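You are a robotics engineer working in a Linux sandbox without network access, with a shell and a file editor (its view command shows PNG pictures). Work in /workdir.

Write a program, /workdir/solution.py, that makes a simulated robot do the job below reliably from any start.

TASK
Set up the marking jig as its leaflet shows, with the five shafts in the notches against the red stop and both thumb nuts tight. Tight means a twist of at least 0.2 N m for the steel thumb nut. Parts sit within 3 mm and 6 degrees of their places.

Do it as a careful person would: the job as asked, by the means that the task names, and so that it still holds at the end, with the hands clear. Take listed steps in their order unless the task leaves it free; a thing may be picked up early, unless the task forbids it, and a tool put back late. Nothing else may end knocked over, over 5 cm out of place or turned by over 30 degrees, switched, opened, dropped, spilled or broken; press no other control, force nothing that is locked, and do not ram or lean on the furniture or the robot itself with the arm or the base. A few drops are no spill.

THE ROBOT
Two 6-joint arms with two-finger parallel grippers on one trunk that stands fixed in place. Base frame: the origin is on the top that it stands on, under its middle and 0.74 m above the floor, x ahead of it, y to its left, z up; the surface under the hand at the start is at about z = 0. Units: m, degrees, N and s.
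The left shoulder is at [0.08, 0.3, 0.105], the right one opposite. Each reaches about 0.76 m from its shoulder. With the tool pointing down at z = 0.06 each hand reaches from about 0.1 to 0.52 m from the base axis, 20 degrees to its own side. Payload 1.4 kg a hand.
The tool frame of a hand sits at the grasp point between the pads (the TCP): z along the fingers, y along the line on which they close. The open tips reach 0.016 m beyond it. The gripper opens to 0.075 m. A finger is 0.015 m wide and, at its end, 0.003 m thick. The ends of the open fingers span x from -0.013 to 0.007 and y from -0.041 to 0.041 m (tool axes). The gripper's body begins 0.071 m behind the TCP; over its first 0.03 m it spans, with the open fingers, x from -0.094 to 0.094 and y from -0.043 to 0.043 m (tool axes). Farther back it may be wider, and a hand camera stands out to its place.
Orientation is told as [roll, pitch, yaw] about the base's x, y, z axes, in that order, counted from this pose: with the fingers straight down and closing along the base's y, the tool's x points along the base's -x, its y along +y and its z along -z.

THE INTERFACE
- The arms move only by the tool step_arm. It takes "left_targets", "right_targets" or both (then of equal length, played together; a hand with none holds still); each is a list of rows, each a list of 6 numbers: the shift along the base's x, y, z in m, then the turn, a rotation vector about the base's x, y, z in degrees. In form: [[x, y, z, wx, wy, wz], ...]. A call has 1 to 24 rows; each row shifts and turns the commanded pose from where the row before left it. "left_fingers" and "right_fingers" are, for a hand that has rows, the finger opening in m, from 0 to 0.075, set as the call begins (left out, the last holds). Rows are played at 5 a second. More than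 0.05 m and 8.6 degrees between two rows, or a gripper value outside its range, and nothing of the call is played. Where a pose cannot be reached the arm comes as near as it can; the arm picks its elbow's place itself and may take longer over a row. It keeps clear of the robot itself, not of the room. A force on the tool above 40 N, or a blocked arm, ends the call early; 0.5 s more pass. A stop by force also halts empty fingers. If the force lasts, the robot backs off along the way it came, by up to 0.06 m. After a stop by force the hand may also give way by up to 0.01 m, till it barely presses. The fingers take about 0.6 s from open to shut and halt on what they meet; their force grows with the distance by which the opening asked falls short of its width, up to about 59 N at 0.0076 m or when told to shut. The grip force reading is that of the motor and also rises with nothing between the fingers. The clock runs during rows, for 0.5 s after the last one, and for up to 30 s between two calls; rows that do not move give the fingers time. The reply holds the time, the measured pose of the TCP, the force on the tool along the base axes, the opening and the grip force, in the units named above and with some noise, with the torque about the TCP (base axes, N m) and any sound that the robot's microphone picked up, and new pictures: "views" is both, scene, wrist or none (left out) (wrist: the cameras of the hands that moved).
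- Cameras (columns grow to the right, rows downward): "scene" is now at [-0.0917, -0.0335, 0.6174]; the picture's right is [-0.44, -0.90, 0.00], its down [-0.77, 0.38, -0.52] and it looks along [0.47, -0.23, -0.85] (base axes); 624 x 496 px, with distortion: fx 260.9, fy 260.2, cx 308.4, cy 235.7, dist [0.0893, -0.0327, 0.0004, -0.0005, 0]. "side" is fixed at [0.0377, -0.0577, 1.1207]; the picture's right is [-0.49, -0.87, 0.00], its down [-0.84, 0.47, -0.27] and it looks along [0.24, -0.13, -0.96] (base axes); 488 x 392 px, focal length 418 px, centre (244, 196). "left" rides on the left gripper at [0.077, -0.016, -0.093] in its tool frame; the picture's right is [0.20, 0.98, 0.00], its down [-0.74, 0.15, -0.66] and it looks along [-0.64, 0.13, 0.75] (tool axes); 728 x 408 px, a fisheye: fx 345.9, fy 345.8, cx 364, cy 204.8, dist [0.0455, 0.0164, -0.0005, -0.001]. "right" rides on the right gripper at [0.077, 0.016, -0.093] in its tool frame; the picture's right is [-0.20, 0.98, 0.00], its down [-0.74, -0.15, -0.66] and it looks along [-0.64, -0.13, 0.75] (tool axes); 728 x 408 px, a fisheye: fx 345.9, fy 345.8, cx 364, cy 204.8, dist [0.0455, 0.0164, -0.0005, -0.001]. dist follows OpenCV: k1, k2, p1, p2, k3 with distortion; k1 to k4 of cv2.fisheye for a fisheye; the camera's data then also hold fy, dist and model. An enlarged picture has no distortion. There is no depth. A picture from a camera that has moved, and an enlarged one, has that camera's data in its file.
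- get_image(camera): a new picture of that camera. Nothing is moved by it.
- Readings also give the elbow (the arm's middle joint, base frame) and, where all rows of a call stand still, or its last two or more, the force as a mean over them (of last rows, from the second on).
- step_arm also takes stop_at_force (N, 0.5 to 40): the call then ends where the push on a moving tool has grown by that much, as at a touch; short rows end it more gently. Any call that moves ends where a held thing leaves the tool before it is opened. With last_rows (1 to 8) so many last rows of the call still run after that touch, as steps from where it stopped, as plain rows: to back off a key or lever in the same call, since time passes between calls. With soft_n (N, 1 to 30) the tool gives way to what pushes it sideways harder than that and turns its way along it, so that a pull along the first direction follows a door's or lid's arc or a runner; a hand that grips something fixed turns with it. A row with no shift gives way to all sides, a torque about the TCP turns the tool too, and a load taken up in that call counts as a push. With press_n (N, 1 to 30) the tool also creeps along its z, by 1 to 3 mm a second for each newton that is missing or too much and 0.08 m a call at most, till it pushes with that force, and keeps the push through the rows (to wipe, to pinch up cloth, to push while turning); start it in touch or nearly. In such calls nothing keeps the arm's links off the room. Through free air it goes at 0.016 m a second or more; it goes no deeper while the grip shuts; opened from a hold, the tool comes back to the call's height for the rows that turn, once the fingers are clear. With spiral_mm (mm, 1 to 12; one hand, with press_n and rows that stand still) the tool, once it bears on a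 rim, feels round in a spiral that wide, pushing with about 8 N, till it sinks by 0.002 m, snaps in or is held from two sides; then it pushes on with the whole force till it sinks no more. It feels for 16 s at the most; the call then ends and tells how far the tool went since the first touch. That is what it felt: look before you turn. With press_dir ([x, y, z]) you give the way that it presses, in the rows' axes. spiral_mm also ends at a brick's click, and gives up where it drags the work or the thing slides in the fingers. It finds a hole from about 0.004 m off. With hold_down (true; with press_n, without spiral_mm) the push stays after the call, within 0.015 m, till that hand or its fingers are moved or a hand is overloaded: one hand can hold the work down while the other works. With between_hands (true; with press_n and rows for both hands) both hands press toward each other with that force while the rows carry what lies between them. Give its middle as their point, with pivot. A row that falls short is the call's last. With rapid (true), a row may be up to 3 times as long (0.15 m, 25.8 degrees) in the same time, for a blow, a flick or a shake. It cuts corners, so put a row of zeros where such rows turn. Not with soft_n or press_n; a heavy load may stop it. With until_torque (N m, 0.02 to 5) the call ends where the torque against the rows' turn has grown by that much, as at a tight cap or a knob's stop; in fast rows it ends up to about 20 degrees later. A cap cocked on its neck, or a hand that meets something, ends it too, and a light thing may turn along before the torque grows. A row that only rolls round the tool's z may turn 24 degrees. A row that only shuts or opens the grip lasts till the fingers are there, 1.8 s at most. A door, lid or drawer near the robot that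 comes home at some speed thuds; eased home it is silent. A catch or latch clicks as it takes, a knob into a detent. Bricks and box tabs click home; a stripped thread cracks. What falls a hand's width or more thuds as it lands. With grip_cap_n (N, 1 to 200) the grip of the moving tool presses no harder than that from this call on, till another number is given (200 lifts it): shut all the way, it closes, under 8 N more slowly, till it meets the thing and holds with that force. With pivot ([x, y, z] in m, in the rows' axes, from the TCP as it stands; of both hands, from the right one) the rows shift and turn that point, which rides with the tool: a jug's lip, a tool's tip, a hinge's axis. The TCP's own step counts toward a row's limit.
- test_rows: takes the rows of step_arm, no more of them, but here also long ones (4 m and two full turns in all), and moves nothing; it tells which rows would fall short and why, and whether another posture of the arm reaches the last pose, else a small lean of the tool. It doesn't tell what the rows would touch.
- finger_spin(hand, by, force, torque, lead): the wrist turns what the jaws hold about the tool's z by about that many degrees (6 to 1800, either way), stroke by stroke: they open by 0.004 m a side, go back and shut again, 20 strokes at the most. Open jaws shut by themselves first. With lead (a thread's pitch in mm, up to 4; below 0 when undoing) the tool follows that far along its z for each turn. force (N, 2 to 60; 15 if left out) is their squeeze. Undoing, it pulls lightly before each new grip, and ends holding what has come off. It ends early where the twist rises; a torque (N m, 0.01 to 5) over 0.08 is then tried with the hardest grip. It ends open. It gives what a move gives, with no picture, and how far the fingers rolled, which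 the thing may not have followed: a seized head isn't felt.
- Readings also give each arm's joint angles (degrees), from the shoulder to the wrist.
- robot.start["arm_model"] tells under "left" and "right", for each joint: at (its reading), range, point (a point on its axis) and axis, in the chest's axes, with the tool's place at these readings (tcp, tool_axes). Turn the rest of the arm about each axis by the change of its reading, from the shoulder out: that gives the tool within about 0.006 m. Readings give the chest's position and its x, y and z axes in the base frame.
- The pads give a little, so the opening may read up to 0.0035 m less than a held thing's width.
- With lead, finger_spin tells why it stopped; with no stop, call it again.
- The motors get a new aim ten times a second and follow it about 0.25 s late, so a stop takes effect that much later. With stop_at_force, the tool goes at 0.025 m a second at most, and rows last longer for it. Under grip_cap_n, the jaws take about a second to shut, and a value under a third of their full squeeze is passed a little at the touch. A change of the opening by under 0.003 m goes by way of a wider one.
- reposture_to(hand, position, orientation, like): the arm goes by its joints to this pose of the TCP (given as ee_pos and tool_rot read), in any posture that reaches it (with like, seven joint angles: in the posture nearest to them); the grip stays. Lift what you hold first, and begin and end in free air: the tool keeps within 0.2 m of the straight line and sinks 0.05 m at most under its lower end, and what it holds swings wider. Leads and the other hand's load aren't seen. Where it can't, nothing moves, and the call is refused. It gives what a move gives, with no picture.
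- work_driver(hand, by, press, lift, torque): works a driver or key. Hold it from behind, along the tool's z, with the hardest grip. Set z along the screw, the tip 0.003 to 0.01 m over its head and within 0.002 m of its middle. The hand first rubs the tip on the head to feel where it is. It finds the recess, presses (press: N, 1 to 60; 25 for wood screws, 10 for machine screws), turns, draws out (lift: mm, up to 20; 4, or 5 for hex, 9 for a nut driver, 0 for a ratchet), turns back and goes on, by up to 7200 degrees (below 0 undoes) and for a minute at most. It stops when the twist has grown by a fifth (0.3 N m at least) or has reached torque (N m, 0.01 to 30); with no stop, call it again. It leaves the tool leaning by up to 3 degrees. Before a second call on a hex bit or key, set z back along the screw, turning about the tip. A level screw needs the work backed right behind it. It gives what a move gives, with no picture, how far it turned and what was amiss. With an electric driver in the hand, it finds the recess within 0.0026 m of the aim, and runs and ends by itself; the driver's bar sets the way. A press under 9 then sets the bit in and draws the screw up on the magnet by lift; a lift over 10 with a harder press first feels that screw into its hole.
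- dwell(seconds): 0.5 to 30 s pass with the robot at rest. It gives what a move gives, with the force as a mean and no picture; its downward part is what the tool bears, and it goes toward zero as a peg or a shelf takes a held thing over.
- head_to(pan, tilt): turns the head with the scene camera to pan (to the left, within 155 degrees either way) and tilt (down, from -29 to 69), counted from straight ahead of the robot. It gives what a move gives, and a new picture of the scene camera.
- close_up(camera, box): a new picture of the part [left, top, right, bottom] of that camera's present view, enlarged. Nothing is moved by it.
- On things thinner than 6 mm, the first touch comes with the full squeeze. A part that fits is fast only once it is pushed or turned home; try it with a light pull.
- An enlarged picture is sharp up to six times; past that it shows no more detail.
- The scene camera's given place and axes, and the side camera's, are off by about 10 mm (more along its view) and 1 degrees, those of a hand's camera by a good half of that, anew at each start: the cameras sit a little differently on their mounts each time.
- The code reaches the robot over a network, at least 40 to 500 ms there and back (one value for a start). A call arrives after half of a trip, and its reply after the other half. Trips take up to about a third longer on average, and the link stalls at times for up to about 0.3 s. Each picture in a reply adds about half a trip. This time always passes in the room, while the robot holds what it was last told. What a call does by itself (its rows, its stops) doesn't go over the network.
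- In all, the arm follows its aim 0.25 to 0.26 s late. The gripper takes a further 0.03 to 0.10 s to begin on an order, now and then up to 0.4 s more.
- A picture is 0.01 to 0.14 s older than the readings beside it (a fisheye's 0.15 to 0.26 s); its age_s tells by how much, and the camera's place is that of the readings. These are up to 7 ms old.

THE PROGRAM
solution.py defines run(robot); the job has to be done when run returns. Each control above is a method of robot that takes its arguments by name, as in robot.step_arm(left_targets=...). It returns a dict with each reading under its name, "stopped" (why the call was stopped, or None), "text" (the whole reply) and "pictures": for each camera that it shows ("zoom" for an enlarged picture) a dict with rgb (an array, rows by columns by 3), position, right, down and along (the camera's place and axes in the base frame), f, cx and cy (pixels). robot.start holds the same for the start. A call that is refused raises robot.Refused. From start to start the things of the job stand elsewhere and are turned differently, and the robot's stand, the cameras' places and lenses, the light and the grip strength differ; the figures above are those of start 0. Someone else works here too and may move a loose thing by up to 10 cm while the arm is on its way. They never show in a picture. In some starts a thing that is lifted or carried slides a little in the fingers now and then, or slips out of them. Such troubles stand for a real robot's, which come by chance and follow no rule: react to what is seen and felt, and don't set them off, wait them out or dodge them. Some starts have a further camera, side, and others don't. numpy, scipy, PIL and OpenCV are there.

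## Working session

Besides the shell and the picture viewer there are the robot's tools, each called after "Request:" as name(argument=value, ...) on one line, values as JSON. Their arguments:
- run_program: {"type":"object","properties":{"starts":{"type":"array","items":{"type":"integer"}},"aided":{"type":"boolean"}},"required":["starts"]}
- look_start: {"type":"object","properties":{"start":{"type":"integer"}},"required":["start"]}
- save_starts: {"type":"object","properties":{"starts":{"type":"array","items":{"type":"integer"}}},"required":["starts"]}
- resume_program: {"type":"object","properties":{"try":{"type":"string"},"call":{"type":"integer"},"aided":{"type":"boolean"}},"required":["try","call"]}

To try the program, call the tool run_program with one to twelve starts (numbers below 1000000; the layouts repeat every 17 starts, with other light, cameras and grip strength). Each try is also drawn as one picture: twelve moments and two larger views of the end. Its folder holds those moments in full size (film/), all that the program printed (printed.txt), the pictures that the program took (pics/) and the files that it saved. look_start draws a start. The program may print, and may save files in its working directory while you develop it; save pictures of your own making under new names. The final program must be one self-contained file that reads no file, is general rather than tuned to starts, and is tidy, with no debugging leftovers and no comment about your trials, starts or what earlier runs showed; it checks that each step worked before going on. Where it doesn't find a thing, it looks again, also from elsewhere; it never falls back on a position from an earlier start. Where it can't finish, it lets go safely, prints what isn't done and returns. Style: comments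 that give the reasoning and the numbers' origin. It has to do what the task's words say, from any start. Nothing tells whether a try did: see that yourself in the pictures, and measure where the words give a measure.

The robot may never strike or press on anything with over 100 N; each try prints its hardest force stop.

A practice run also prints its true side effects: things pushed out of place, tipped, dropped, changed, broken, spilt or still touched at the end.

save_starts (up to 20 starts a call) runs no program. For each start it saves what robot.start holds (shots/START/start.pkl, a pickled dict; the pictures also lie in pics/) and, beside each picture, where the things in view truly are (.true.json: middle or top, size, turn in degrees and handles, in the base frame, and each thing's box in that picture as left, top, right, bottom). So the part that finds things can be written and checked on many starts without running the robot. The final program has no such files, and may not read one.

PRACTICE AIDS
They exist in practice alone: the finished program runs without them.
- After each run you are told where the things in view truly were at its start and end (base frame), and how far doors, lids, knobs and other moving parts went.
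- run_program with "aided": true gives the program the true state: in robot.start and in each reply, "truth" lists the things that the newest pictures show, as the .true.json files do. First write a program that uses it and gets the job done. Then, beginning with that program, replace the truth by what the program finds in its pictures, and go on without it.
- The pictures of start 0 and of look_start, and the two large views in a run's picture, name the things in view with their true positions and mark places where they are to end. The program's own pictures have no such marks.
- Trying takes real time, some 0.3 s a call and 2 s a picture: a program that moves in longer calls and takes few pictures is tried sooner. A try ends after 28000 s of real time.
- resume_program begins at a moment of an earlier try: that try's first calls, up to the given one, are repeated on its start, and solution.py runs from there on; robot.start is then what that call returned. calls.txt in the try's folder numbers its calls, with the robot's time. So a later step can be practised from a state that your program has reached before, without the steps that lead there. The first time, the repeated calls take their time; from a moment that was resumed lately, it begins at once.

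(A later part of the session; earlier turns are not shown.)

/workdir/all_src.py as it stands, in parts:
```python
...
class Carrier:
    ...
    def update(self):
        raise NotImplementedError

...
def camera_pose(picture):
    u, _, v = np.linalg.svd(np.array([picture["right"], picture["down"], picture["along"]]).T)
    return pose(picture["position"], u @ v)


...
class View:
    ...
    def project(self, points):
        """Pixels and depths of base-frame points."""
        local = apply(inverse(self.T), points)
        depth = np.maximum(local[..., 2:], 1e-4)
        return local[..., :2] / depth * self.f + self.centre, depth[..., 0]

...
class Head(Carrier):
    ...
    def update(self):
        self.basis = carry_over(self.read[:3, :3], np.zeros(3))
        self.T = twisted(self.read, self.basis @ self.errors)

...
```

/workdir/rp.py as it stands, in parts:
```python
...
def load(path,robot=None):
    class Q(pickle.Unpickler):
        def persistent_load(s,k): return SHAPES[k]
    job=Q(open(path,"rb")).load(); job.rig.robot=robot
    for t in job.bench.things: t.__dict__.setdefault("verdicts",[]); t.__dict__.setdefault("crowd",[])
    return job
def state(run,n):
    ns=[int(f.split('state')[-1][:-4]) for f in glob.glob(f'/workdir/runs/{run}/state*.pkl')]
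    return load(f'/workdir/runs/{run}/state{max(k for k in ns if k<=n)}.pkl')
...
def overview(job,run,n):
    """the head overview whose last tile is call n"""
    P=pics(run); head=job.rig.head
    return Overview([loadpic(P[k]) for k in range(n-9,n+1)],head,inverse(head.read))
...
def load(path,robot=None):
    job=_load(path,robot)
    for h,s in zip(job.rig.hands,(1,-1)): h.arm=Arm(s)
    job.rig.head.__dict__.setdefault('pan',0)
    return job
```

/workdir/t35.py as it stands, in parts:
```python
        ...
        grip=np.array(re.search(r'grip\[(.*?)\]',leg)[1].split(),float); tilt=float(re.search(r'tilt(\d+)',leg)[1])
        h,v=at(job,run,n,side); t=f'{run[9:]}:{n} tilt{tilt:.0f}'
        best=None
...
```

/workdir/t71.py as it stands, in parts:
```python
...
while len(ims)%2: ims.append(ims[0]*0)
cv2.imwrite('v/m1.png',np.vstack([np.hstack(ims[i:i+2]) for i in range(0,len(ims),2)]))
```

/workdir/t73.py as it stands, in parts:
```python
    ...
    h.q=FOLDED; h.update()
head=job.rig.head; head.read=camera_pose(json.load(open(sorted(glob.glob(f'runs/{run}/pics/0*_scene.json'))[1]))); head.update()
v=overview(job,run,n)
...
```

Request:
run_program(starts=[30,32,28,27,25,21,214,216,218,220], aided=true)

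```text
start 30: the program ran to its end; ended at 1182 s after 613 calls; force stops 0; side effects: none; picture: runs/036_start30/film.png
truly, at the start (base frame, m): jig plate middle [0.225, -0.24, 0.033], turned -90.0 degrees; locating dowel middle [0.309, 0.064, 0.021], turned -84.0 degrees; brass sleeve middle [0.239, 0.072, 0.016], turned 20.0 degrees; notched rail middle [0.055, -0.497, 0.011], turned -139.0 degrees; locating dowel middle [0.365, 0.07, 0.021], turned -84.0 degrees; brass sleeve middle [0.074, -0.129, 0.016], turned 122.0 degrees; notched rail middle [0.334, -0.516, 0.011], turned -75.0 degrees; red stop middle [0.26, -0.471, 0.014], turned 90.0 degrees; clamp bar middle [0.376, -0.273, 0.006], turned -87.0 degrees; steel shaft middle [0.331, 0.143, 0.006], turned -70.0 degrees; steel shaft middle [0.187, 0.026, 0.02], turned -91.0 degrees; steel shaft middle [0.132, 0.122, 0.006], turned 106.0 degrees; steel shaft middle [0.186, -0.038, 0.02], turned -91.0 degrees; steel shaft middle [0.102, -0.037, 0.006], turned 172.0 degrees; steel thumb nut middle [0.308, -0.032, 0.024], turned 174.0 degrees; steel thumb nut middle [0.385, -0.09, 0.01], turned -29.0 degrees
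truly, at the end (base frame, m): jig plate middle [0.225, -0.24, 0.033], turned -90.0 degrees; locating dowel middle [0.278, -0.195, 0.022], turned -117.0 degrees; brass sleeve middle [0.22, -0.344, 0.032], turned 48.0 degrees; notched rail middle [0.196, -0.24, 0.027], turned 90.0 degrees; locating dowel middle [0.278, -0.285, 0.022], turned -60.0 degrees; brass sleeve middle [0.22, -0.135, 0.032], turned 93.0 degrees; notched rail middle [0.244, -0.24, 0.027], turned 90.0 degrees; red stop middle [0.279, -0.24, 0.03], turned -90.0 degrees; clamp bar middle [0.22, -0.24, 0.051], turned 90.0 degrees; steel shaft middle [0.221, -0.208, 0.039], turned 90.0 degrees; steel shaft middle [0.221, -0.272, 0.039], turned -90.0 degrees; steel shaft middle [0.221, -0.304, 0.039], turned 90.0 degrees; steel shaft middle [0.221, -0.176, 0.039], turned 90.0 degrees; steel shaft middle [0.221, -0.24, 0.039], turned 90.0 degrees; steel thumb nut middle [0.22, -0.136, 0.074], turned 102.0 degrees; steel thumb nut middle [0.22, -0.344, 0.074], turned -164.0 degrees
At the sleeve: dropped.
At the shaft: dropped.
At the shaft: dropped.
At the shaft: dropped.
At the shaft: dropped.
At the bar: dropped.
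The jig is set up and both nuts are tight.
undone []

start 32: the program ran to its end; ended at 451 s after 248 calls; force stops 0; side effects: none; picture: runs/036_start32/film.png
truly, at the start (base frame, m): jig plate middle [0.278, -0.084, 0.033], turned 8.0 degrees; locating dowel middle [0.401, 0.186, 0.021], turned -83.0 degrees; brass sleeve middle [0.212, 0.135, 0.016], turned -164.0 degrees; notched rail middle [0.167, -0.448, 0.011], turned -130.0 degrees; locating dowel middle [0.457, 0.193, 0.021], turned -83.0 degrees; brass sleeve middle [0.343, 0.26, 0.016], turned 75.0 degrees; notched rail middle [0.272, -0.398, 0.011], turned -100.0 degrees; red stop middle [0.323, -0.231, 0.014], turned -17.0 degrees; clamp bar middle [0.452, -0.215, 0.006], turned 84.0 degrees; steel shaft middle [0.238, 0.246, 0.006], turned 5.0 degrees; steel shaft middle [0.29, 0.242, 0.006], turned -166.0 degrees; steel shaft middle [0.28, 0.105, 0.02], turned -90.0 degrees; steel shaft middle [0.28, 0.073, 0.02], turned -90.0 degrees; steel shaft middle [0.28, 0.041, 0.02], turned -90.0 degrees; steel thumb nut middle [0.423, 0.087, 0.024], turned 122.0 degrees; steel thumb nut middle [0.511, 0.104, 0.01], turned 43.0 degrees
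truly, at the end (base frame, m): jig plate middle [0.278, -0.084, 0.033], turned 8.0 degrees; locating dowel middle [0.185, 0.016, 0.004], turned 179.0 degrees; brass sleeve middle [0.212, 0.135, 0.016], turned -164.0 degrees; notched rail middle [0.167, -0.448, 0.011], turned -130.0 degrees; locating dowel middle [0.227, -0.037, 0.022], turned -173.0 degrees; brass sleeve middle [0.343, 0.26, 0.016], turned 75.0 degrees; notched rail middle [0.272, -0.398, 0.011], turned -100.0 degrees; red stop middle [0.323, -0.231, 0.014], turned -17.0 degrees; clamp bar middle [0.452, -0.215, 0.006], turned 84.0 degrees; steel shaft middle [0.238, 0.246, 0.006], turned 5.0 degrees; steel shaft middle [0.29, 0.242, 0.006], turned -166.0 degrees; steel shaft middle [0.28, 0.105, 0.02], turned -90.0 degrees; steel shaft middle [0.28, 0.073, 0.02], turned -90.0 degrees; steel shaft middle [0.28, 0.041, 0.02], turned -90.0 degrees; steel thumb nut middle [0.507, 0.282, 0.01], turned -154.0 degrees; steel thumb nut middle [0.511, 0.104, 0.01], turned 43.0 degrees
At the dowel: dropped.
At the dowel: the dowel is not where it was.
At the dowel: no hand can get at a dowel.
At the dowel: no hand can get at a dowel.
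At the dowel: no hand can get at a dowel.
At the dowel: the dowel is not where it was.
At the dowel: the fingers are 0 mm apart on the dowel.
At the dowel: the dowel is not where it was.
At the dowel: no hand can get at a dowel.
Not done: 1 x dowel.
Not done: 1 x stop.
Not done: 2 x rail.
Not done: 2 x sleeve.
Not done: 5 x shaft.
Not done: 1 x bar.
Not done: 2 x nut.
undone ['dowel', 'stop', 'rail', 'rail', 'sleeve', 'sleeve', 'shaft', 'shaft', 'shaft', 'shaft', 'shaft', 'bar', 'nut', 'nut']

start 28: the program ran to its end; ended at 1259 s after 777 calls; force stops 0; side effects: none; picture: runs/036_start28/film.png
truly, at the start (base frame, m): jig plate middle [0.325, -0.14, 0.033], turned -90.0 degrees; locating dowel middle [0.38, 0.157, 0.021], turned -88.0 degrees; brass sleeve middle [0.235, -0.061, 0.016], turned 166.0 degrees; notched rail middle [0.223, -0.429, 0.011], turned 97.0 degrees; locating dowel middle [0.436, 0.159, 0.021], turned -88.0 degrees; brass sleeve middle [0.516, 0.226, 0.016], turned -137.0 degrees; notched rail middle [0.288, -0.415, 0.011], turned -90.0 degrees; red stop middle [0.389, -0.357, 0.014], turned -90.0 degrees; clamp bar middle [0.44, -0.257, 0.006], turned 98.0 degrees; steel shaft middle [0.106, 0.141, 0.006], turned -45.0 degrees; steel shaft middle [0.28, 0.123, 0.02], turned -90.0 degrees; steel shaft middle [0.28, 0.091, 0.02], turned -90.0 degrees; steel shaft middle [0.28, 0.059, 0.02], turned -90.0 degrees; steel shaft middle [0.125, -0.016, 0.006], turned 17.0 degrees; steel thumb nut middle [0.385, 0.041, 0.024], turned 92.0 degrees; steel thumb nut middle [0.46, 0.031, 0.024], turned 10.0 degrees
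truly, at the end (base frame, m): jig plate middle [0.325, -0.14, 0.033], turned -90.0 degrees; locating dowel middle [0.378, -0.095, 0.022], turned -146.0 degrees; brass sleeve middle [0.321, -0.244, 0.032], turned 46.0 degrees; notched rail middle [0.344, -0.14, 0.027], turned -90.0 degrees; locating dowel middle [0.379, -0.185, 0.022], turned -146.0 degrees; brass sleeve middle [0.32, -0.035, 0.032], turned -124.0 degrees; notched rail middle [0.296, -0.14, 0.027], turned 90.0 degrees; red stop middle [0.379, -0.14, 0.03], turned 90.0 degrees; clamp bar middle [0.32, -0.14, 0.051], turned 90.0 degrees; steel shaft middle [0.321, -0.108, 0.039], turned -90.0 degrees; steel shaft middle [0.322, -0.204, 0.039], turned -90.0 degrees; steel shaft middle [0.322, -0.172, 0.039], turned -90.0 degrees; steel shaft middle [0.321, -0.14, 0.039], turned -90.0 degrees; steel shaft middle [0.321, -0.076, 0.039], turned -90.0 degrees; steel thumb nut middle [0.32, -0.036, 0.074], turned 75.0 degrees; steel thumb nut middle [0.32, -0.244, 0.074], turned 119.0 degrees
At the rail: the things under the hand are not as they were.
At the rail: dropped.
At the sleeve: dropped.
At the shaft: dropped.
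At the shaft: dropped.
At the shaft: dropped.
At the shaft: dropped.
At the bar: dropped.
At the bar: dropped.
At the bar: dropped.
At the nut: dropped.
The jig is set up and both nuts are tight.
undone []

start 27: the program ran to its end; ended at 1254 s after 687 calls; force stops 0; side effects: none; picture: runs/036_start27/film.png
truly, at the start (base frame, m): jig plate middle [0.275, -0.09, 0.033], turned -90.0 degrees; locating dowel middle [0.365, 0.24, 0.021], turned -103.0 degrees; brass sleeve middle [0.143, -0.105, 0.016], turned 101.0 degrees; notched rail middle [0.068, -0.136, 0.011], turned -100.0 degrees; locating dowel middle [0.419, 0.227, 0.021], turned -103.0 degrees; brass sleeve middle [0.182, -0.06, 0.016], turned 30.0 degrees; notched rail middle [0.373, -0.428, 0.011], turned 94.0 degrees; red stop middle [0.222, -0.321, 0.014], turned -77.0 degrees; clamp bar middle [0.417, -0.115, 0.006], turned -82.0 degrees; steel shaft middle [0.021, 0.136, 0.006], turned -63.0 degrees; steel shaft middle [0.18, 0.287, 0.006], turned 124.0 degrees; steel shaft middle [0.229, 0.155, 0.02], turned -90.0 degrees; steel shaft middle [0.23, 0.123, 0.02], turned -90.0 degrees; steel shaft middle [0.23, 0.091, 0.02], turned -90.0 degrees; steel thumb nut middle [0.298, 0.17, 0.01], turned 0.0 degrees; steel thumb nut middle [0.413, 0.153, 0.024], turned -27.0 degrees
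truly, at the end (base frame, m): jig plate middle [0.275, -0.09, 0.033], turned -90.0 degrees; locating dowel middle [0.328, -0.045, 0.022], turned -146.0 degrees; brass sleeve middle [0.27, -0.194, 0.032], turned 32.0 degrees; notched rail middle [0.246, -0.09, 0.027], turned -90.0 degrees; locating dowel middle [0.329, -0.135, 0.022], turned -124.0 degrees; brass sleeve middle [0.27, 0.014, 0.032], turned 92.0 degrees; notched rail middle [0.294, -0.09, 0.027], turned -90.0 degrees; red stop middle [0.329, -0.09, 0.03], turned -90.0 degrees; clamp bar middle [0.355, -0.097, 0.006], turned -90.0 degrees; steel shaft middle [0.271, -0.026, 0.039], turned -90.0 degrees; steel shaft middle [0.271, -0.058, 0.039], turned -90.0 degrees; steel shaft middle [0.272, -0.154, 0.039], turned 90.0 degrees; steel shaft middle [0.271, -0.122, 0.039], turned -90.0 degrees; steel shaft middle [0.271, -0.09, 0.04], turned -90.0 degrees; steel thumb nut middle [0.298, 0.17, 0.01], turned 0.0 degrees; steel thumb nut middle [0.414, 0.152, 0.024], turned -28.0 degrees
At the stop: the stop is not where it was.
At the rail: dropped.
At the rail: no hand can get at a rail.
At the shaft: dropped.
At the shaft: the right hand is held up.
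At the shaft: the right hand is held up.
At the bar: dropped.
At the bar: no hand can get at a bar.
At the bar: no hand can get at a bar.
At the bar: the bar is not where it was.
At the bar: the bar is not where it was.
At the bar: no hand can get at a bar.
At the bar: no hand can get at a bar.
At the bar: the bar is not where it was.
At the bar: the bar is not where it was.
At the bar: the bar is not where it was.
Not done: 1 x bar.
Not done: 2 x nut.
undone ['bar', 'nut', 'nut']

start 25: the program ran to its end; ended at 1927 s after 1071 calls; force stops 0; side effects: none; picture: runs/036_start25/film.png
truly, at the start (base frame, m): jig plate middle [0.25, -0.298, 0.033], turned 175.0 degrees; locating dowel middle [0.377, -0.047, 0.021], turned -79.0 degrees; brass sleeve middle [0.393, 0.035, 0.016], turned -128.0 degrees; notched rail middle [0.399, -0.673, 0.011], turned 19.0 degrees; locating dowel middle [0.432, -0.037, 0.021], turned -79.0 degrees; brass sleeve middle [0.217, 0.031, 0.016], turned 120.0 degrees; notched rail middle [0.108, -0.542, 0.011], turned 117.0 degrees; red stop middle [0.305, -0.556, 0.014], turned 18.0 degrees; clamp bar middle [0.46, -0.436, 0.006], turned -83.0 degrees; steel shaft middle [0.211, -0.041, 0.02], turned -107.0 degrees; steel shaft middle [0.201, -0.072, 0.02], turned -107.0 degrees; steel shaft middle [0.192, -0.102, 0.02], turned -107.0 degrees; steel shaft middle [0.182, -0.133, 0.02], turned -107.0 degrees; steel shaft middle [0.173, -0.164, 0.02], turned -107.0 degrees; steel thumb nut middle [0.441, -0.162, 0.024], turned 81.0 degrees; steel thumb nut middle [0.468, -0.243, 0.01], turned -155.0 degrees
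truly, at the end (base frame, m): jig plate middle [0.25, -0.298, 0.033], turned 175.0 degrees; locating dowel middle [0.29, -0.355, 0.022], turned -151.0 degrees; brass sleeve middle [0.146, -0.284, 0.032], turned -98.0 degrees; notched rail middle [0.252, -0.269, 0.027], turned 175.0 degrees; locating dowel middle [0.2, -0.348, 0.022], turned -79.0 degrees; brass sleeve middle [0.354, -0.302, 0.032], turned 93.0 degrees; notched rail middle [0.248, -0.317, 0.027], turned 175.0 degrees; red stop middle [0.245, -0.352, 0.03], turned -5.0 degrees; clamp bar middle [0.351, -0.338, 0.04], turned -72.0 degrees; steel shaft middle [0.218, -0.292, 0.039], turned 175.0 degrees; steel shaft middle [0.25, -0.294, 0.039], turned -5.0 degrees; steel shaft middle [0.186, -0.289, 0.04], turned 175.0 degrees; steel shaft middle [0.282, -0.296, 0.039], turned -5.0 degrees; steel shaft middle [0.314, -0.3, 0.039], turned 175.0 degrees; steel thumb nut middle [0.441, -0.162, 0.024], turned 81.0 degrees; steel thumb nut middle [0.468, -0.243, 0.01], turned -155.0 degrees
At the shaft: dropped.
At the shaft: dropped.
At the shaft: dropped.
At the shaft: dropped.
At the shaft: the shaft does not fit as it lies in the fingers.
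At the shaft: dropped.
At the bar: dropped.
At the bar: no hand can get at a bar.
At the bar: no hand can get at a bar.
At the bar: the bar is not where it was.
At the bar: no hand can get at a bar.
At the bar: the bar is not where it was.
At the bar: the bar is not where it was.
At the bar: the bar is not where it was.
}, opening)
    ~~~~~~~~~~~~~^^^^^^^^^^^^^^^^^^^^^^^^^^^^^^^^^^^^^^^^^^^^^^^^^^^^^^
  File "/workdir/devrun.py", line 150, in play
    return _play(self,rows,opening,**options)
  File "/workdir/all_src.py", line 1097, in play
    reply = self.call("step_arm", **arguments)
  File "/workdir/all_src.py", line 1078, in call
    reply = getattr(self.robot, control)(**arguments)
  File "/workdir/devrun.py", line 14, in g
    if time.time()-G['t0']>G['limit']: raise RuntimeError('dev time limit')
                                       ^^^^^^^^^^^^^^^^^^^^^^^^^^^^^^^^^^^^
RuntimeError: dev time limit

start 21: the program ran to its end; ended at 1388 s after 1056 calls; force stops 0; side effects: none; picture: runs/036_start21/film.png
truly, at the start (base frame, m): jig plate middle [0.257, 0.047, 0.033], turned 178.0 degrees; locating dowel middle [0.398, 0.398, 0.021], turned -82.0 degrees; brass sleeve middle [0.502, 0.336, 0.016], turned -37.0 degrees; notched rail middle [0.346, -0.199, 0.011], turned 113.0 degrees; locating dowel middle [0.453, 0.405, 0.021], turned -82.0 degrees; brass sleeve middle [0.322, 0.437, 0.016], turned -153.0 degrees; notched rail middle [0.114, -0.139, 0.011], turned -56.0 degrees; red stop middle [0.438, -0.18, 0.014], turned -96.0 degrees; clamp bar middle [0.431, 0.037, 0.006], turned -83.0 degrees; steel shaft middle [0.29, 0.365, 0.02], turned -94.0 degrees; steel shaft middle [0.288, 0.333, 0.02], turned -94.0 degrees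; steel shaft middle [0.169, 0.283, 0.006], turned 49.0 degrees; steel shaft middle [0.283, 0.269, 0.02], turned -94.0 degrees; steel shaft middle [0.178, 0.179, 0.006], turned -139.0 degrees; steel thumb nut middle [0.395, 0.243, 0.011], turned 149.0 degrees; steel thumb nut middle [0.469, 0.29, 0.024], turned 98.0 degrees
truly, at the end (base frame, m): jig plate middle [0.257, 0.047, 0.033], turned 178.0 degrees; locating dowel middle [0.21, -0.004, 0.022], turned -171.0 degrees; brass sleeve middle [0.153, 0.056, 0.032], turned -141.0 degrees; notched rail middle [0.256, 0.028, 0.027], turned 178.0 degrees; locating dowel middle [0.3, -0.008, 0.022], turned -126.0 degrees; brass sleeve middle [0.362, 0.048, 0.032], turned 96.0 degrees; notched rail middle [0.258, 0.076, 0.027], turned -2.0 degrees; red stop middle [0.255, -0.007, 0.03], turned 178.0 degrees; clamp bar middle [0.271, -0.056, 0.006], turned 0.0 degrees; steel shaft middle [0.257, 0.051, 0.039], turned 178.0 degrees; steel shaft middle [0.289, 0.05, 0.039], turned 178.0 degrees; steel shaft middle [0.193, 0.056, 0.039], turned -2.0 degrees; steel shaft middle [0.321, 0.049, 0.039], turned 178.0 degrees; steel shaft middle [0.225, 0.052, 0.039], turned 178.0 degrees; steel thumb nut middle [0.395, 0.242, 0.011], turned 148.0 degrees; steel thumb nut middle [0.469, 0.289, 0.024], turned 97.0 degrees
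At the dowel: dropped.
At the dowel: dropped.
At the dowel: the dowel does not fit as it lies in the fingers.
At the shaft: dropped.
At the shaft: dropped.
At the bar: dropped.
At the bar: dropped.
At the bar: no hand can get at a bar.
At the bar: no hand can get at a bar.
At the bar: no hand can get at a bar.
At the bar: no hand can get at a bar.
At the bar: no hand can get at a bar.
At the bar: no hand can get at a bar.
At the bar: no hand can get at a bar.
At the bar: no hand can get at a bar.
At the bar: no hand can get at a bar.
Not done: 1 x bar.
Not done: 2 x nut.
undone ['bar', 'nut', 'nut']

start 214: the program ran to its end; ended at 1002 s after 684 calls; force stops 0; side effects: none; picture: runs/036_start214/film.png
truly, at the start (base frame, m): jig plate middle [0.275, -0.09, 0.033], turned -90.0 degrees; locating dowel middle [0.365, 0.24, 0.021], turned -103.0 degrees; brass sleeve middle [0.143, -0.105, 0.016], turned 101.0 degrees; notched rail middle [0.068, -0.136, 0.011], turned -100.0 degrees; locating dowel middle [0.419, 0.227, 0.021], turned -103.0 degrees; brass sleeve middle [0.182, -0.06, 0.016], turned 30.0 degrees; notched rail middle [0.373, -0.428, 0.011], turned 94.0 degrees; red stop middle [0.222, -0.321, 0.014], turned -77.0 degrees; clamp bar middle [0.417, -0.115, 0.006], turned -82.0 degrees; steel shaft middle [0.021, 0.136, 0.006], turned -63.0 degrees; steel shaft middle [0.18, 0.287, 0.006], turned 124.0 degrees; steel shaft middle [0.229, 0.155, 0.02], turned -90.0 degrees; steel shaft middle [0.23, 0.123, 0.02], turned -90.0 degrees; steel shaft middle [0.23, 0.091, 0.02], turned -90.0 degrees; steel thumb nut middle [0.298, 0.17, 0.01], turned 0.0 degrees; steel thumb nut middle [0.413, 0.153, 0.024], turned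 -27.0 degrees
truly, at the end (base frame, m): jig plate middle [0.275, -0.09, 0.033], turned -90.0 degrees; locating dowel middle [0.328, -0.045, 0.022], turned -145.0 degrees; brass sleeve middle [0.27, -0.194, 0.032], turned -104.0 degrees; notched rail middle [0.246, -0.09, 0.027], turned -90.0 degrees; locating dowel middle [0.329, -0.135, 0.022], turned 172.0 degrees; brass sleeve middle [0.27, 0.014, 0.032], turned -19.0 degrees; notched rail middle [0.294, -0.09, 0.027], turned -90.0 degrees; red stop middle [0.329, -0.09, 0.03], turned 90.0 degrees; clamp bar middle [0.359, -0.099, 0.006], turned -87.0 degrees; steel shaft middle [0.271, -0.122, 0.039], turned -90.0 degrees; steel shaft middle [0.272, -0.154, 0.039], turned 90.0 degrees; steel shaft middle [0.271, -0.026, 0.04], turned -90.0 degrees; steel shaft middle [0.271, -0.09, 0.039], turned -90.0 degrees; steel shaft middle [0.271, -0.058, 0.039], turned -90.0 degrees; steel thumb nut middle [0.298, 0.17, 0.01], turned 0.0 degrees; steel thumb nut middle [0.413, 0.152, 0.024], turned -27.0 degrees
At the sleeve: dropped.
At the sleeve: dropped.
At the shaft: the left hand is held up.
At the shaft: the left hand is held up.
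At the shaft: the right hand is held up.
At the shaft: dropped.
At the bar: dropped.
At the bar: dropped.
At the bar: no hand can get at a bar.
At the bar: no hand can get at a bar.
At the bar: the bar is not where it was.
At the bar: the bar is not where it was.
At the bar: no hand can get at a bar.
At the bar: the bar is not where it was.
At the bar: no hand can get at a bar.
At the bar: no hand can get at a bar.
Not done: 1 x bar.
Not done: 2 x nut.
undone ['bar', 'nut', 'nut']

start 216: the program ran to its end; ended at 416 s after 218 calls; force stops 0; side effects: none; picture: runs/036_start216/film.png
truly, at the start (base frame, m): jig plate middle [0.265, -0.009, 0.033], turned -1.0 degrees; locating dowel middle [0.413, 0.371, 0.021], turned -98.0 degrees; brass sleeve middle [0.323, 0.414, 0.016], turned -122.0 degrees; notched rail middle [0.24, -0.304, 0.011], turned -33.0 degrees; locating dowel middle [0.468, 0.363, 0.021], turned -98.0 degrees; brass sleeve middle [0.18, 0.344, 0.016], turned -29.0 degrees; notched rail middle [0.194, -0.181, 0.011], turned 166.0 degrees; red stop middle [0.428, -0.22, 0.014], turned -60.0 degrees; clamp bar middle [0.453, 0.004, 0.006], turned -88.0 degrees; steel shaft middle [0.204, 0.46, 0.006], turned -26.0 degrees; steel shaft middle [0.299, 0.269, 0.02], turned -92.0 degrees; steel shaft middle [0.298, 0.237, 0.02], turned -92.0 degrees; steel shaft middle [0.297, 0.205, 0.02], turned -92.0 degrees; steel shaft middle [0.105, 0.148, 0.006], turned 82.0 degrees; steel thumb nut middle [0.353, 0.151, 0.01], turned 173.0 degrees; steel thumb nut middle [0.442, 0.24, 0.024], turned -70.0 degrees
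truly, at the end (base frame, m): jig plate middle [0.265, -0.009, 0.033], turned -1.0 degrees; locating dowel middle [0.221, 0.045, 0.022], turned -170.0 degrees; brass sleeve middle [0.323, 0.414, 0.016], turned -122.0 degrees; notched rail middle [0.24, -0.304, 0.011], turned -33.0 degrees; locating dowel middle [0.331, -0.263, 0.004], turned 1.0 degrees; brass sleeve middle [0.18, 0.344, 0.016], turned -29.0 degrees; notched rail middle [0.194, -0.181, 0.011], turned 166.0 degrees; red stop middle [0.428, -0.22, 0.014], turned -60.0 degrees; clamp bar middle [0.453, 0.004, 0.006], turned -88.0 degrees; steel shaft middle [0.204, 0.46, 0.006], turned -26.0 degrees; steel shaft middle [0.299, 0.269, 0.02], turned -92.0 degrees; steel shaft middle [0.298, 0.237, 0.02], turned -92.0 degrees; steel shaft middle [0.297, 0.205, 0.02], turned -92.0 degrees; steel shaft middle [0.105, 0.148, 0.006], turned 82.0 degrees; steel thumb nut middle [0.353, 0.151, 0.01], turned 173.0 degrees; steel thumb nut middle [0.442, 0.24, 0.024], turned -70.0 degrees
At the dowel: dropped.
At the dowel: the dowel is not where it was.
At the dowel: no hand can get at a dowel.
At the dowel: the dowel is not where it was.
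At the dowel: no hand can get at a dowel.
At the dowel: no hand can get at a dowel.
At the dowel: no hand can get at a dowel.
At the dowel: the dowel is not where it was.
At the dowel: no hand can get at a dowel.
At the dowel: no hand can get at a dowel.
Not done: 1 x dowel.
Not done: 1 x stop.
Not done: 2 x rail.
Not done: 2 x sleeve.
Not done: 5 x shaft.
Not done: 1 x bar.
Not done: 2 x nut.
undone ['dowel', 'stop', 'rail', 'rail', 'sleeve', 'sleeve', 'shaft', 'shaft', 'shaft', 'shaft', 'shaft', 'bar', 'nut', 'nut']

start 218: the program ran to its end; ended at 318 s after 210 calls; force stops 0; side effects: none; picture: runs/036_start218/film.png
truly, at the start (base frame, m): jig plate middle [0.325, -0.14, 0.033], turned -90.0 degrees; locating dowel middle [0.417, 0.176, 0.021], turned -95.0 degrees; brass sleeve middle [0.16, -0.056, 0.016], turned -115.0 degrees; notched rail middle [0.245, -0.505, 0.011], turned 76.0 degrees; locating dowel middle [0.473, 0.171, 0.021], turned -95.0 degrees; brass sleeve middle [0.168, 0.073, 0.016], turned 161.0 degrees; notched rail middle [0.324, -0.371, 0.011], turned -83.0 degrees; red stop middle [0.442, -0.363, 0.014], turned 98.0 degrees; clamp bar middle [0.445, -0.135, 0.006], turned -96.0 degrees; steel shaft middle [0.146, 0.177, 0.006], turned -38.0 degrees; steel shaft middle [0.28, 0.137, 0.02], turned -90.0 degrees; steel shaft middle [0.28, 0.105, 0.02], turned -90.0 degrees; steel shaft middle [0.28, 0.073, 0.02], turned -90.0 degrees; steel shaft middle [0.087, -0.099, 0.006], turned 124.0 degrees; steel thumb nut middle [0.398, 0.023, 0.012], turned -26.0 degrees; steel thumb nut middle [0.453, -0.044, 0.022], turned -153.0 degrees
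truly, at the end (base frame, m): jig plate middle [0.325, -0.14, 0.033], turned -90.0 degrees; locating dowel middle [0.378, -0.095, 0.022], turned -73.0 degrees; brass sleeve middle [0.16, -0.056, 0.016], turned -115.0 degrees; notched rail middle [0.245, -0.505, 0.011], turned 76.0 degrees; locating dowel middle [0.423, -0.185, 0.004], turned -3.0 degrees; brass sleeve middle [0.168, 0.073, 0.016], turned 161.0 degrees; notched rail middle [0.324, -0.371, 0.011], turned -83.0 degrees; red stop middle [0.442, -0.363, 0.014], turned 98.0 degrees; clamp bar middle [0.445, -0.135, 0.006], turned -96.0 degrees; steel shaft middle [0.146, 0.177, 0.006], turned -38.0 degrees; steel shaft middle [0.28, 0.137, 0.02], turned -90.0 degrees; steel shaft middle [0.28, 0.105, 0.02], turned -90.0 degrees; steel shaft middle [0.28, 0.073, 0.02], turned -90.0 degrees; steel shaft middle [0.087, -0.099, 0.006], turned 124.0 degrees; steel thumb nut middle [0.398, 0.023, 0.012], turned -25.0 degrees; steel thumb nut middle [0.453, -0.044, 0.022], turned -153.0 degrees
At the dowel: dropped.
At the dowel: dropped.
At the dowel: the move was stopped: stopped in row 3 (right hand): the held thing left the tool; the commanded pose is now the measured one.
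At the dowel: no hand can get at a dowel.
At the dowel: no hand can get at a dowel.
At the dowel: no hand can get at a dowel.
At the dowel: the dowel is not where it was.
At the dowel: no hand can get at a dowel.
At the dowel: no hand can get at a dowel.
Not done: 1 x dowel.
Not done: 1 x stop.
Not done: 2 x rail.
Not done: 2 x sleeve.
Not done: 5 x shaft.
Not done: 1 x bar.
Not done: 2 x nut.
undone ['dowel', 'stop', 'rail', 'rail', 'sleeve', 'sleeve', 'shaft', 'shaft', 'shaft', 'shaft', 'shaft', 'bar', 'nut', 'nut']

start 220: the program ran to its end; ended at 1515 s after 754 calls; force stops 1, the hardest at 51 N; side effects: none; picture: runs/036_start220/film.png
truly, at the start (base frame, m): jig plate middle [0.325, 0.06, 0.033], turned -90.0 degrees; locating dowel middle [0.422, 0.382, 0.021], turned -88.0 degrees; brass sleeve middle [0.314, 0.438, 0.016], turned 4.0 degrees; notched rail middle [0.167, -0.115, 0.011], turned 167.0 degrees; brass sleeve middle [0.301, 0.219, 0.009], turned 5.0 degrees; notched rail middle [0.253, -0.262, 0.011], turned -65.0 degrees; red stop middle [0.43, -0.191, 0.014], turned 125.0 degrees; clamp bar middle [0.475, 0.023, 0.006], turned -98.0 degrees; steel shaft middle [0.289, 0.388, 0.02], turned -88.0 degrees; steel shaft middle [0.29, 0.356, 0.02], turned -88.0 degrees; steel shaft middle [0.291, 0.324, 0.02], turned -88.0 degrees; steel shaft middle [0.292, 0.292, 0.02], turned -88.0 degrees; steel shaft middle [0.125, 0.193, 0.006], turned 120.0 degrees; steel thumb nut middle [0.421, 0.289, 0.024], turned 91.0 degrees; steel thumb nut middle [0.439, 0.114, 0.01], turned 132.0 degrees; peg board middle [0.452, 0.325, 0.011], turned -88.0 degrees
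truly, at the end (base frame, m): jig plate middle [0.325, 0.06, 0.033], turned -90.0 degrees; locating dowel middle [0.379, 0.105, 0.022], turned -124.0 degrees; brass sleeve middle [0.321, -0.044, 0.032], turned -60.0 degrees; notched rail middle [0.344, 0.06, 0.027], turned 90.0 degrees; locating dowel middle [0.379, 0.015, 0.022], turned -146.0 degrees; brass sleeve middle [0.32, 0.165, 0.032], turned 6.0 degrees; notched rail middle [0.296, 0.06, 0.027], turned 90.0 degrees; red stop middle [0.379, 0.06, 0.03], turned -90.0 degrees; clamp bar middle [0.321, 0.06, 0.051], turned 90.0 degrees; steel shaft middle [0.321, 0.028, 0.039], turned -90.0 degrees; steel shaft middle [0.321, 0.06, 0.039], turned -90.0 degrees; steel shaft middle [0.321, 0.092, 0.039], turned -90.0 degrees; steel shaft middle [0.322, 0.124, 0.039], turned -90.0 degrees; steel shaft middle [0.322, -0.004, 0.039], turned 90.0 degrees; steel thumb nut middle [0.32, -0.044, 0.074], turned 64.0 degrees; steel thumb nut middle [0.32, 0.164, 0.074], turned 149.0 degrees
At the sleeve: dropped.
At the sleeve: dropped.
At the shaft: dropped.
At the shaft: the shaft is not where it was.
At the shaft: the move was stopped: stopped in row 16 (left hand): the force on the tool passed its limit at 51 N (the readings are from after the stop); the commanded pose is now the measured one.
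At the shaft: the shaft is not where it was.
At the shaft: dropped.
At the shaft: dropped.
At the bar: dropped.
At the bar: no hand can get at a bar.
At the bar: no hand can get at a bar.
At the bar: no hand can get at a bar.
At the bar: no hand can get at a bar.
At the bar: no hand can get at a bar.
The jig is set up and both nuts are tight.
undone []
```

```bash
cd /workdir; for r in 32 216 218; do echo == $r; grep -E 'LEG|TROUBLE|INJECT|cand dowel' runs/036_start$r/log.txt | cut -c1-140 | sed -e 's/ cpu.*//' | head -42; done
```

```text
== 32
[20 16s]     cand dowel 0.86 s0.76 [440 190 21] z[0.01 -0.01 1.00]
[20 16s]     cand dowel 0.84 s0.70 [385 183 21] z[0.01 -0.01 1.00]
[20 16s]     cand dowel 0.55 s0.53 [411 385 4] z[0.99 0.13 -0.00]
[20 16s] LEG dowel left cost0.0 last=True from[385 183 21] tilt1 to[212 -43 22] tilt0 grip[1 1 18]
[23 60s] LEG dowel left cost0.0 last=True from[385 183 21] tilt1 to[212 -43 22] tilt0 grip[0 1 18]
[35 82s] INJECT dowel [242 -23 76]
[37 85s] TROUBLE dropped
[53 101s] LEG dowel left cost0.1 last=True from[441 190 21] tilt7 to[212 -43 22] tilt8 grip[1 2 18]
[76 151s] LEG dowel left cost2.5 last=True from[401 67 20] tilt7 to[301 -30 22] tilt7 grip[-3 2 24]
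[81 162s] LEG nut left cost0.1 last=False from[407 84 24] tilt7 to[490 280 9] tilt7 grip[-0 1 13]
[100 209s] LEG dowel left cost0.1 last=True from[405 80 21] tilt6 to[301 -30 22] tilt7 grip[1 1 18]
[102 217s] TROUBLE the dowel is not where it was
[115 227s] LEG dowel left cost16.7 last=False from[239 -7 4] tilt1 to[170 10 4] tilt0 grip[-13 -0 9]
[133 270s] TROUBLE no hand can get at a dowel
[146 283s] TROUBLE no hand can get at a dowel
[157 296s] TROUBLE no hand can get at a dowel
[168 312s] LEG dowel right cost0.0 last=True from[224 16 32] tilt1 to[301 -30 22] tilt0 grip[-0 -1 18]
[171 330s] LEG dowel right cost0.0 last=True from[224 16 32] tilt1 to[301 -30 22] tilt0 grip[-0 -1 18]
[173 334s] TROUBLE the dowel is not where it was
[186 344s] LEG dowel right cost0.0 last=True from[230 19 34] tilt2 to[301 -30 22] tilt0 grip[-1 -1 18]
[195 373s] TROUBLE the fingers are 0 mm apart on the dowel
[210 385s] LEG dowel left cost22.4 last=False from[467 82 17] tilt8 to[140 90 4] tilt8 grip[-14 0 10]
[213 408s] TROUBLE the dowel is not where it was
[248 445s] TROUBLE no hand can get at a dowel
== 216
[20 16s]     cand dowel 0.97 s0.88 [419 363 20] z[0.01 -0.00 1.00]
[20 16s]     cand dowel 0.92 s0.82 [474 355 20] z[0.01 -0.00 1.00]
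[20 16s]     cand dowel 0.48 s0.37 [435 585 4] z[0.96 0.29 0.04]
[20 16s] LEG dowel left cost0.0 last=True from[419 363 20] tilt1 to[227 37 22] tilt0 grip[-0 1 18]
[23 58s] LEG dowel left cost0.0 last=True from[419 363 20] tilt1 to[226 37 22] tilt0 grip[-0 1 18]
[44 93s] LEG dowel left cost0.0 last=True from[474 355 20] tilt0 to[315 35 22] tilt0 grip[-1 0 18]
[55 116s] INJECT dowel [375 89 68]
[57 119s] TROUBLE dropped
[70 127s]     cand dowel 0.86 s0.85 [375 90 16] z[-0.01 0.08 1.00]
[70 127s]     cand dowel 0.58 s0.61 [185 417 23] z[-0.08 0.06 0.99]
[70 127s]     cand dowel 0.57 s0.66 [189 424 12] z[0.43 0.90 0.00]
[70 127s] LEG dowel left cost0.1 last=True from[375 90 16] tilt5 to[315 35 22] tilt0 grip[-1 1 18]
[73 149s] TROUBLE the dowel is not where it was
[86 158s]     cand dowel 0.82 s0.82 [383 91 4] z[0.95 0.30 0.07]
[86 158s]     cand dowel 0.60 s0.59 [296 187 8] z[1.00 -0.04 0.00]
[86 158s]     cand dowel 0.51 s0.55 [185 418 25] z[-0.07 0.05 1.00]
[86 158s] TROUBLE no hand can get at a dowel
[97 177s] LEG dowel left cost0.1 last=True from[375 90 16] tilt5 to[315 35 22] tilt0 grip[-0 1 18]
[100 200s] TROUBLE the dowel is not where it was
[113 211s] LEG dowel left cost15.8 last=False from[383 91 4] tilt4 to[210 110 4] tilt0 grip[-13 0 11]
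[132 262s] LEG dowel right cost13.3 last=False from[209 109 3] tilt0 to[330 -270 4] tilt0 grip[-14 0 12]
[157 313s] TROUBLE no hand can get at a dowel
[170 327s]     cand dowel 0.57 s0.60 [332 -271 4] z[-0.00 1.00 -0.08]
[170 327s]     cand dowel 0.52 s0.54 [185 418 24] z[-0.07 0.06 1.00]
[170 327s]     cand dowel 0.49 s0.42 [253 203 40] z[0.01 -0.02 1.00]
[170 327s] TROUBLE no hand can get at a dowel
[181 345s] TROUBLE no hand can get at a dowel
[192 362s] LEG dowel left cost0.1 last=True from[186 420 22] tilt5 to[314 35 22] tilt0 grip[-1 0 18]
[195 383s] TROUBLE the dowel is not where it was
[207 391s]     cand dowel 0.49 s0.60 [178 529 4] z[-0.11 0.99 0.05]
[207 391s]     cand dowel 0.48 s0.40 [253 202 40] z[0.01 -0.04 1.00]
[207 391s]     cand dowel 0.48 s0.67 [332 -272 4] z[0.02 1.00 -0.07]
[207 391s] TROUBLE no hand can get at a dowel
[218 410s]     cand dowel 0.47 s0.66 [332 -272 4] z[0.01 1.00 -0.07]
[218 410s]     cand dowel 0.47 s0.44 [256 232 40] z[-0.09 0.01 1.00]
[218 410s]     cand dowel 0.46 s0.37 [253 202 40] z[0.01 0.01 1.00]
[218 410s] TROUBLE no hand can get at a dowel
== 218
[20 13s]     cand dowel 0.86 s0.81 [469 187 21] z[0.00 -0.01 1.00]
[20 13s]     cand dowel 0.76 s0.59 [414 191 21] z[0.00 -0.00 1.00]
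[20 13s]     cand dowel 0.55 s0.50 [423 404 4] z[0.99 0.15 -0.01]
[20 13s] LEG dowel left cost0.4 last=True from[414 191 21] tilt8 to[377 -81 21] tilt7 grip[0 -0 18]
[24 56s] LEG dowel left cost0.9 last=True from[414 191 21] tilt8 to[377 -81 21] tilt8 grip[0 -0 18]
[50 95s] LEG dowel left cost2.6 last=True from[469 187 20] tilt37 to[379 -171 21] tilt37 grip[2 6 22]
[61 113s] INJECT dowel [484 86 71]
[63 116s] TROUBLE dropped
[77 125s] LEG dowel right cost2.2 last=True from[484 87 30] tilt37 to[378 -171 21] tilt37 grip[-5 -3 16]
[80 140s] LEG dowel right cost2.2 last=True from[484 87 30] tilt37 to[378 -171 21] tilt37 grip[-4 -3 16]
[93 159s] INJECT dowel [420 -113 88]
[95 161s] TROUBLE dropped
[108 169s] LEG dowel right cost0.0 last=True from[418 -105 16] tilt4 to[378 -171 22] tilt0 grip[-1 -0 18]
[126 202s] TROUBLE the move was stopped: stopped in row 3 (right hand): the held thing left the tool; the commanded pose is now the measured
[141 215s] TROUBLE no hand can get at a dowel
[152 225s] TROUBLE no hand can get at a dowel
[163 234s] TROUBLE no hand can get at a dowel
[174 243s] LEG dowel left cost18.6 last=False from[409 386 4] tilt2 to[190 -110 4] tilt0 grip[-13 -0 9]
[177 260s] TROUBLE the dowel is not where it was
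[190 270s] TROUBLE no hand can get at a dowel
[201 280s] LEG dowel left cost14.8 last=True from[119 164 14] tilt38 to[377 -171 22] tilt52 grip[-12 0 17]
[204 297s] LEG dowel left cost9.9 last=False from[123 162 14] tilt40 to[180 20 16] tilt52 grip[-10 0 19]
[208 306s] TROUBLE no hand can get at a dowel
```

```bash
cd /workdir && cat > t72.py <<'E'
from rp import *
import sys
ims=[]
for a in sys.argv[1:]:
    run,n,c=a.split(':'); run='036_start'+run; c=np.array(eval(c))*MM
    ss=sorted(int(f[-8:-4]) for f in glob.glob(f'runs/{run}/s[01]*.jpg')); n=min(k for k in ss if k>=int(n))
    job=state(run,n+1); im=cv2.imread(f'runs/{run}/s{n:04d}.jpg'); job.rig.head.read=camera_pose(json.load(open(sorted(glob.glob(f'runs/{run}/pics/0*_scene.json'))[1]))); job.rig.head.update(); v=overview(job,run,n)
    u,w=v.project(c)[0].astype(int); im=np.pad(im,((250,250),(250,250),(0,0))); u+=250; w+=250
    ims.append(cv2.resize(im[w-220:w+220,u-230:u+230],None,fx=1.05,fy=1.05,interpolation=cv2.INTER_CUBIC)); cv2.putText(ims[-1],f'{run[9:]}:{n}',(5,20),0,.7,(0,255,255),2)
while len(ims)%3: ims.append(ims[0]*0)
cv2.imwrite('v/m1.png',np.vstack([np.hstack(ims[i:i+3]) for i in range(0,len(ims),3)]))
E
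for r in 21 25 27 214 220; do echo == $r; grep -E 'LEG bar|TROUBLE|INJECT bar|cand bar' runs/036_start$r/log.txt | cut -c1-130 | sed -e 's/ cpu.*//' | sed -n '/INJECT bar/,$p' | head -13; done
```

```text
== 21
[607 994s] INJECT bar [259 51 107]
[609 996s] TROUBLE dropped
[622 1004s]     cand bar 0.84 s0.87 [261 57 45] z[-0.02 0.01 1.00]
[622 1004s]     cand bar 0.38 s0.40 [360 50 53] z[-0.10 -0.04 0.99]
[622 1004s] LEG bar left cost8.6 last=False from[261 57 45] tilt31 to[240 -150 6] tilt30 grip[5 0 12]
[642 1051s] LEG bar right cost0.8 last=True from[240 -150 6] tilt2 to[244 53 51] tilt0 grip[-1 0 14]
[655 1075s] INJECT bar [266 -15 99]
[657 1077s] TROUBLE dropped
[704 1109s] TROUBLE no hand can get at a bar
[748 1143s] TROUBLE no hand can get at a bar
[792 1179s] TROUBLE no hand can get at a bar
[836 1211s] TROUBLE no hand can get at a bar
[880 1239s] TROUBLE no hand can get at a bar
== 25
[509 828s] INJECT bar [351 -336 164]
[511 831s] TROUBLE dropped
[524 838s]     cand bar 0.33 s0.36 [371 -360 23] z[0.20 -0.18 0.96]
[524 838s]     cand bar 0.33 s0.30 [364 -352 28] z[0.02 -0.21 0.98]
[580 965s] TROUBLE no hand can get at a bar
[647 1093s] TROUBLE no hand can get at a bar
[716 1226s] LEG bar right cost1.3 last=True from[357 -309 59] tilt14 to[255 -301 51] tilt0 grip[-16 -0 11]
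[718 1237s] TROUBLE the bar is not where it was
[786 1355s] TROUBLE no hand can get at a bar
[855 1487s] LEG bar right cost1.3 last=True from[361 -306 54] tilt5 to[255 -301 51] tilt8 grip[17 0 11]
[857 1504s] TROUBLE the bar is not where it was
[927 1634s] LEG bar right cost1.4 last=True from[355 -311 61] tilt11 to[255 -301 51] tilt0 grip[14 -0 12]
[929 1652s] TROUBLE the bar is not where it was
== 27
[540 962s] INJECT bar [357 -89 77]
[542 965s] TROUBLE dropped
[556 976s]     cand bar 0.52 s0.53 [354 -90 6] z[0.00 -0.00 1.00]
[556 976s]     cand bar 0.26 s0.41 [262 -80 51] z[0.01 0.01 1.00]
[556 976s] TROUBLE no hand can get at a bar
[567 989s] LEG bar right cost1.2 last=True from[322 -87 47] tilt6 to[267 -83 51] tilt7 grip[17 -0 11]
[572 1013s] TROUBLE no hand can get at a bar
[585 1024s] LEG bar right cost1.4 last=True from[322 -87 47] tilt6 to[267 -83 51] tilt8 grip[16 0 12]
[588 1046s] TROUBLE the bar is not where it was
[601 1057s] LEG bar right cost1.1 last=True from[321 -79 48] tilt5 to[267 -83 51] tilt0 grip[1 0 13]
[606 1084s] TROUBLE the bar is not where it was
[619 1096s] TROUBLE no hand can get at a bar
[630 1114s] LEG bar right cost1.4 last=True from[321 -79 48] tilt6 to[267 -83 51] tilt0 grip[1 0 13]
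== 214
[522 751s] INJECT bar [385 -117 64]
[524 753s] TROUBLE dropped
[538 763s]     cand bar 0.88 s0.86 [384 -118 6] z[0.00 -0.00 1.00]
[538 763s]     cand bar 0.14 s0.32 [330 -42 50] z[0.04 0.08 1.00]
[538 763s] LEG bar right cost0.5 last=True from[384 -118 6] tilt0 to[265 -103 51] tilt0 grip[1 0 12]
[550 791s] INJECT bar [357 -111 68]
[552 793s] TROUBLE dropped
[566 803s] TROUBLE no hand can get at a bar
[577 816s] TROUBLE no hand can get at a bar
[588 828s] LEG bar right cost1.6 last=True from[323 -107 48] tilt11 to[265 -103 51] tilt0 grip[31 0 11]
[593 851s] LEG bar right cost6.3 last=True from[326 -101 40] tilt5 to[265 -103 51] tilt7 grip[32 0 13]
[595 854s] TROUBLE the bar is not where it was
[608 864s] LEG bar right cost1.8 last=True from[323 -107 48] tilt11 to[265 -103 51] tilt0 grip[29 0 11]
== 220
[609 1215s] INJECT bar [329 55 102]
[611 1218s] TROUBLE dropped
[625 1227s]     cand bar 0.82 s0.90 [337 55 45] z[-0.02 0.01 1.00]
[625 1227s]     cand bar 0.24 s0.43 [379 26 50] z[0.10 -0.01 0.99]
[625 1227s] TROUBLE no hand can get at a bar
[636 1255s]     cand bar 0.80 s0.91 [342 56 36] z[-0.04 0.01 1.00]
[636 1255s]     cand bar 0.20 s0.45 [405 20 50] z[-0.01 0.11 0.99]
[636 1255s] TROUBLE no hand can get at a bar
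[647 1282s]     cand bar 0.72 s0.91 [337 55 45] z[-0.02 0.00 1.00]
[647 1282s]     cand bar 0.16 s0.42 [388 23 52] z[-0.13 0.14 0.98]
[647 1282s] TROUBLE no hand can get at a bar
[658 1311s]     cand bar 0.68 s0.91 [342 56 37] z[-0.04 0.01 1.00]
[658 1311s]     cand bar 0.22 s0.42 [379 26 50] z[0.11 -0.02 0.99]
```

```bash
cd /workdir && OMP_NUM_THREADS=1 python3 t72.py 21:660:270,-30,10 25:515:350,-330,40 27:550:340,-90,10 214:560:340,-100,10 220:620:330,55,50 218:135:420,-180,4
```

```text
(no output)
```

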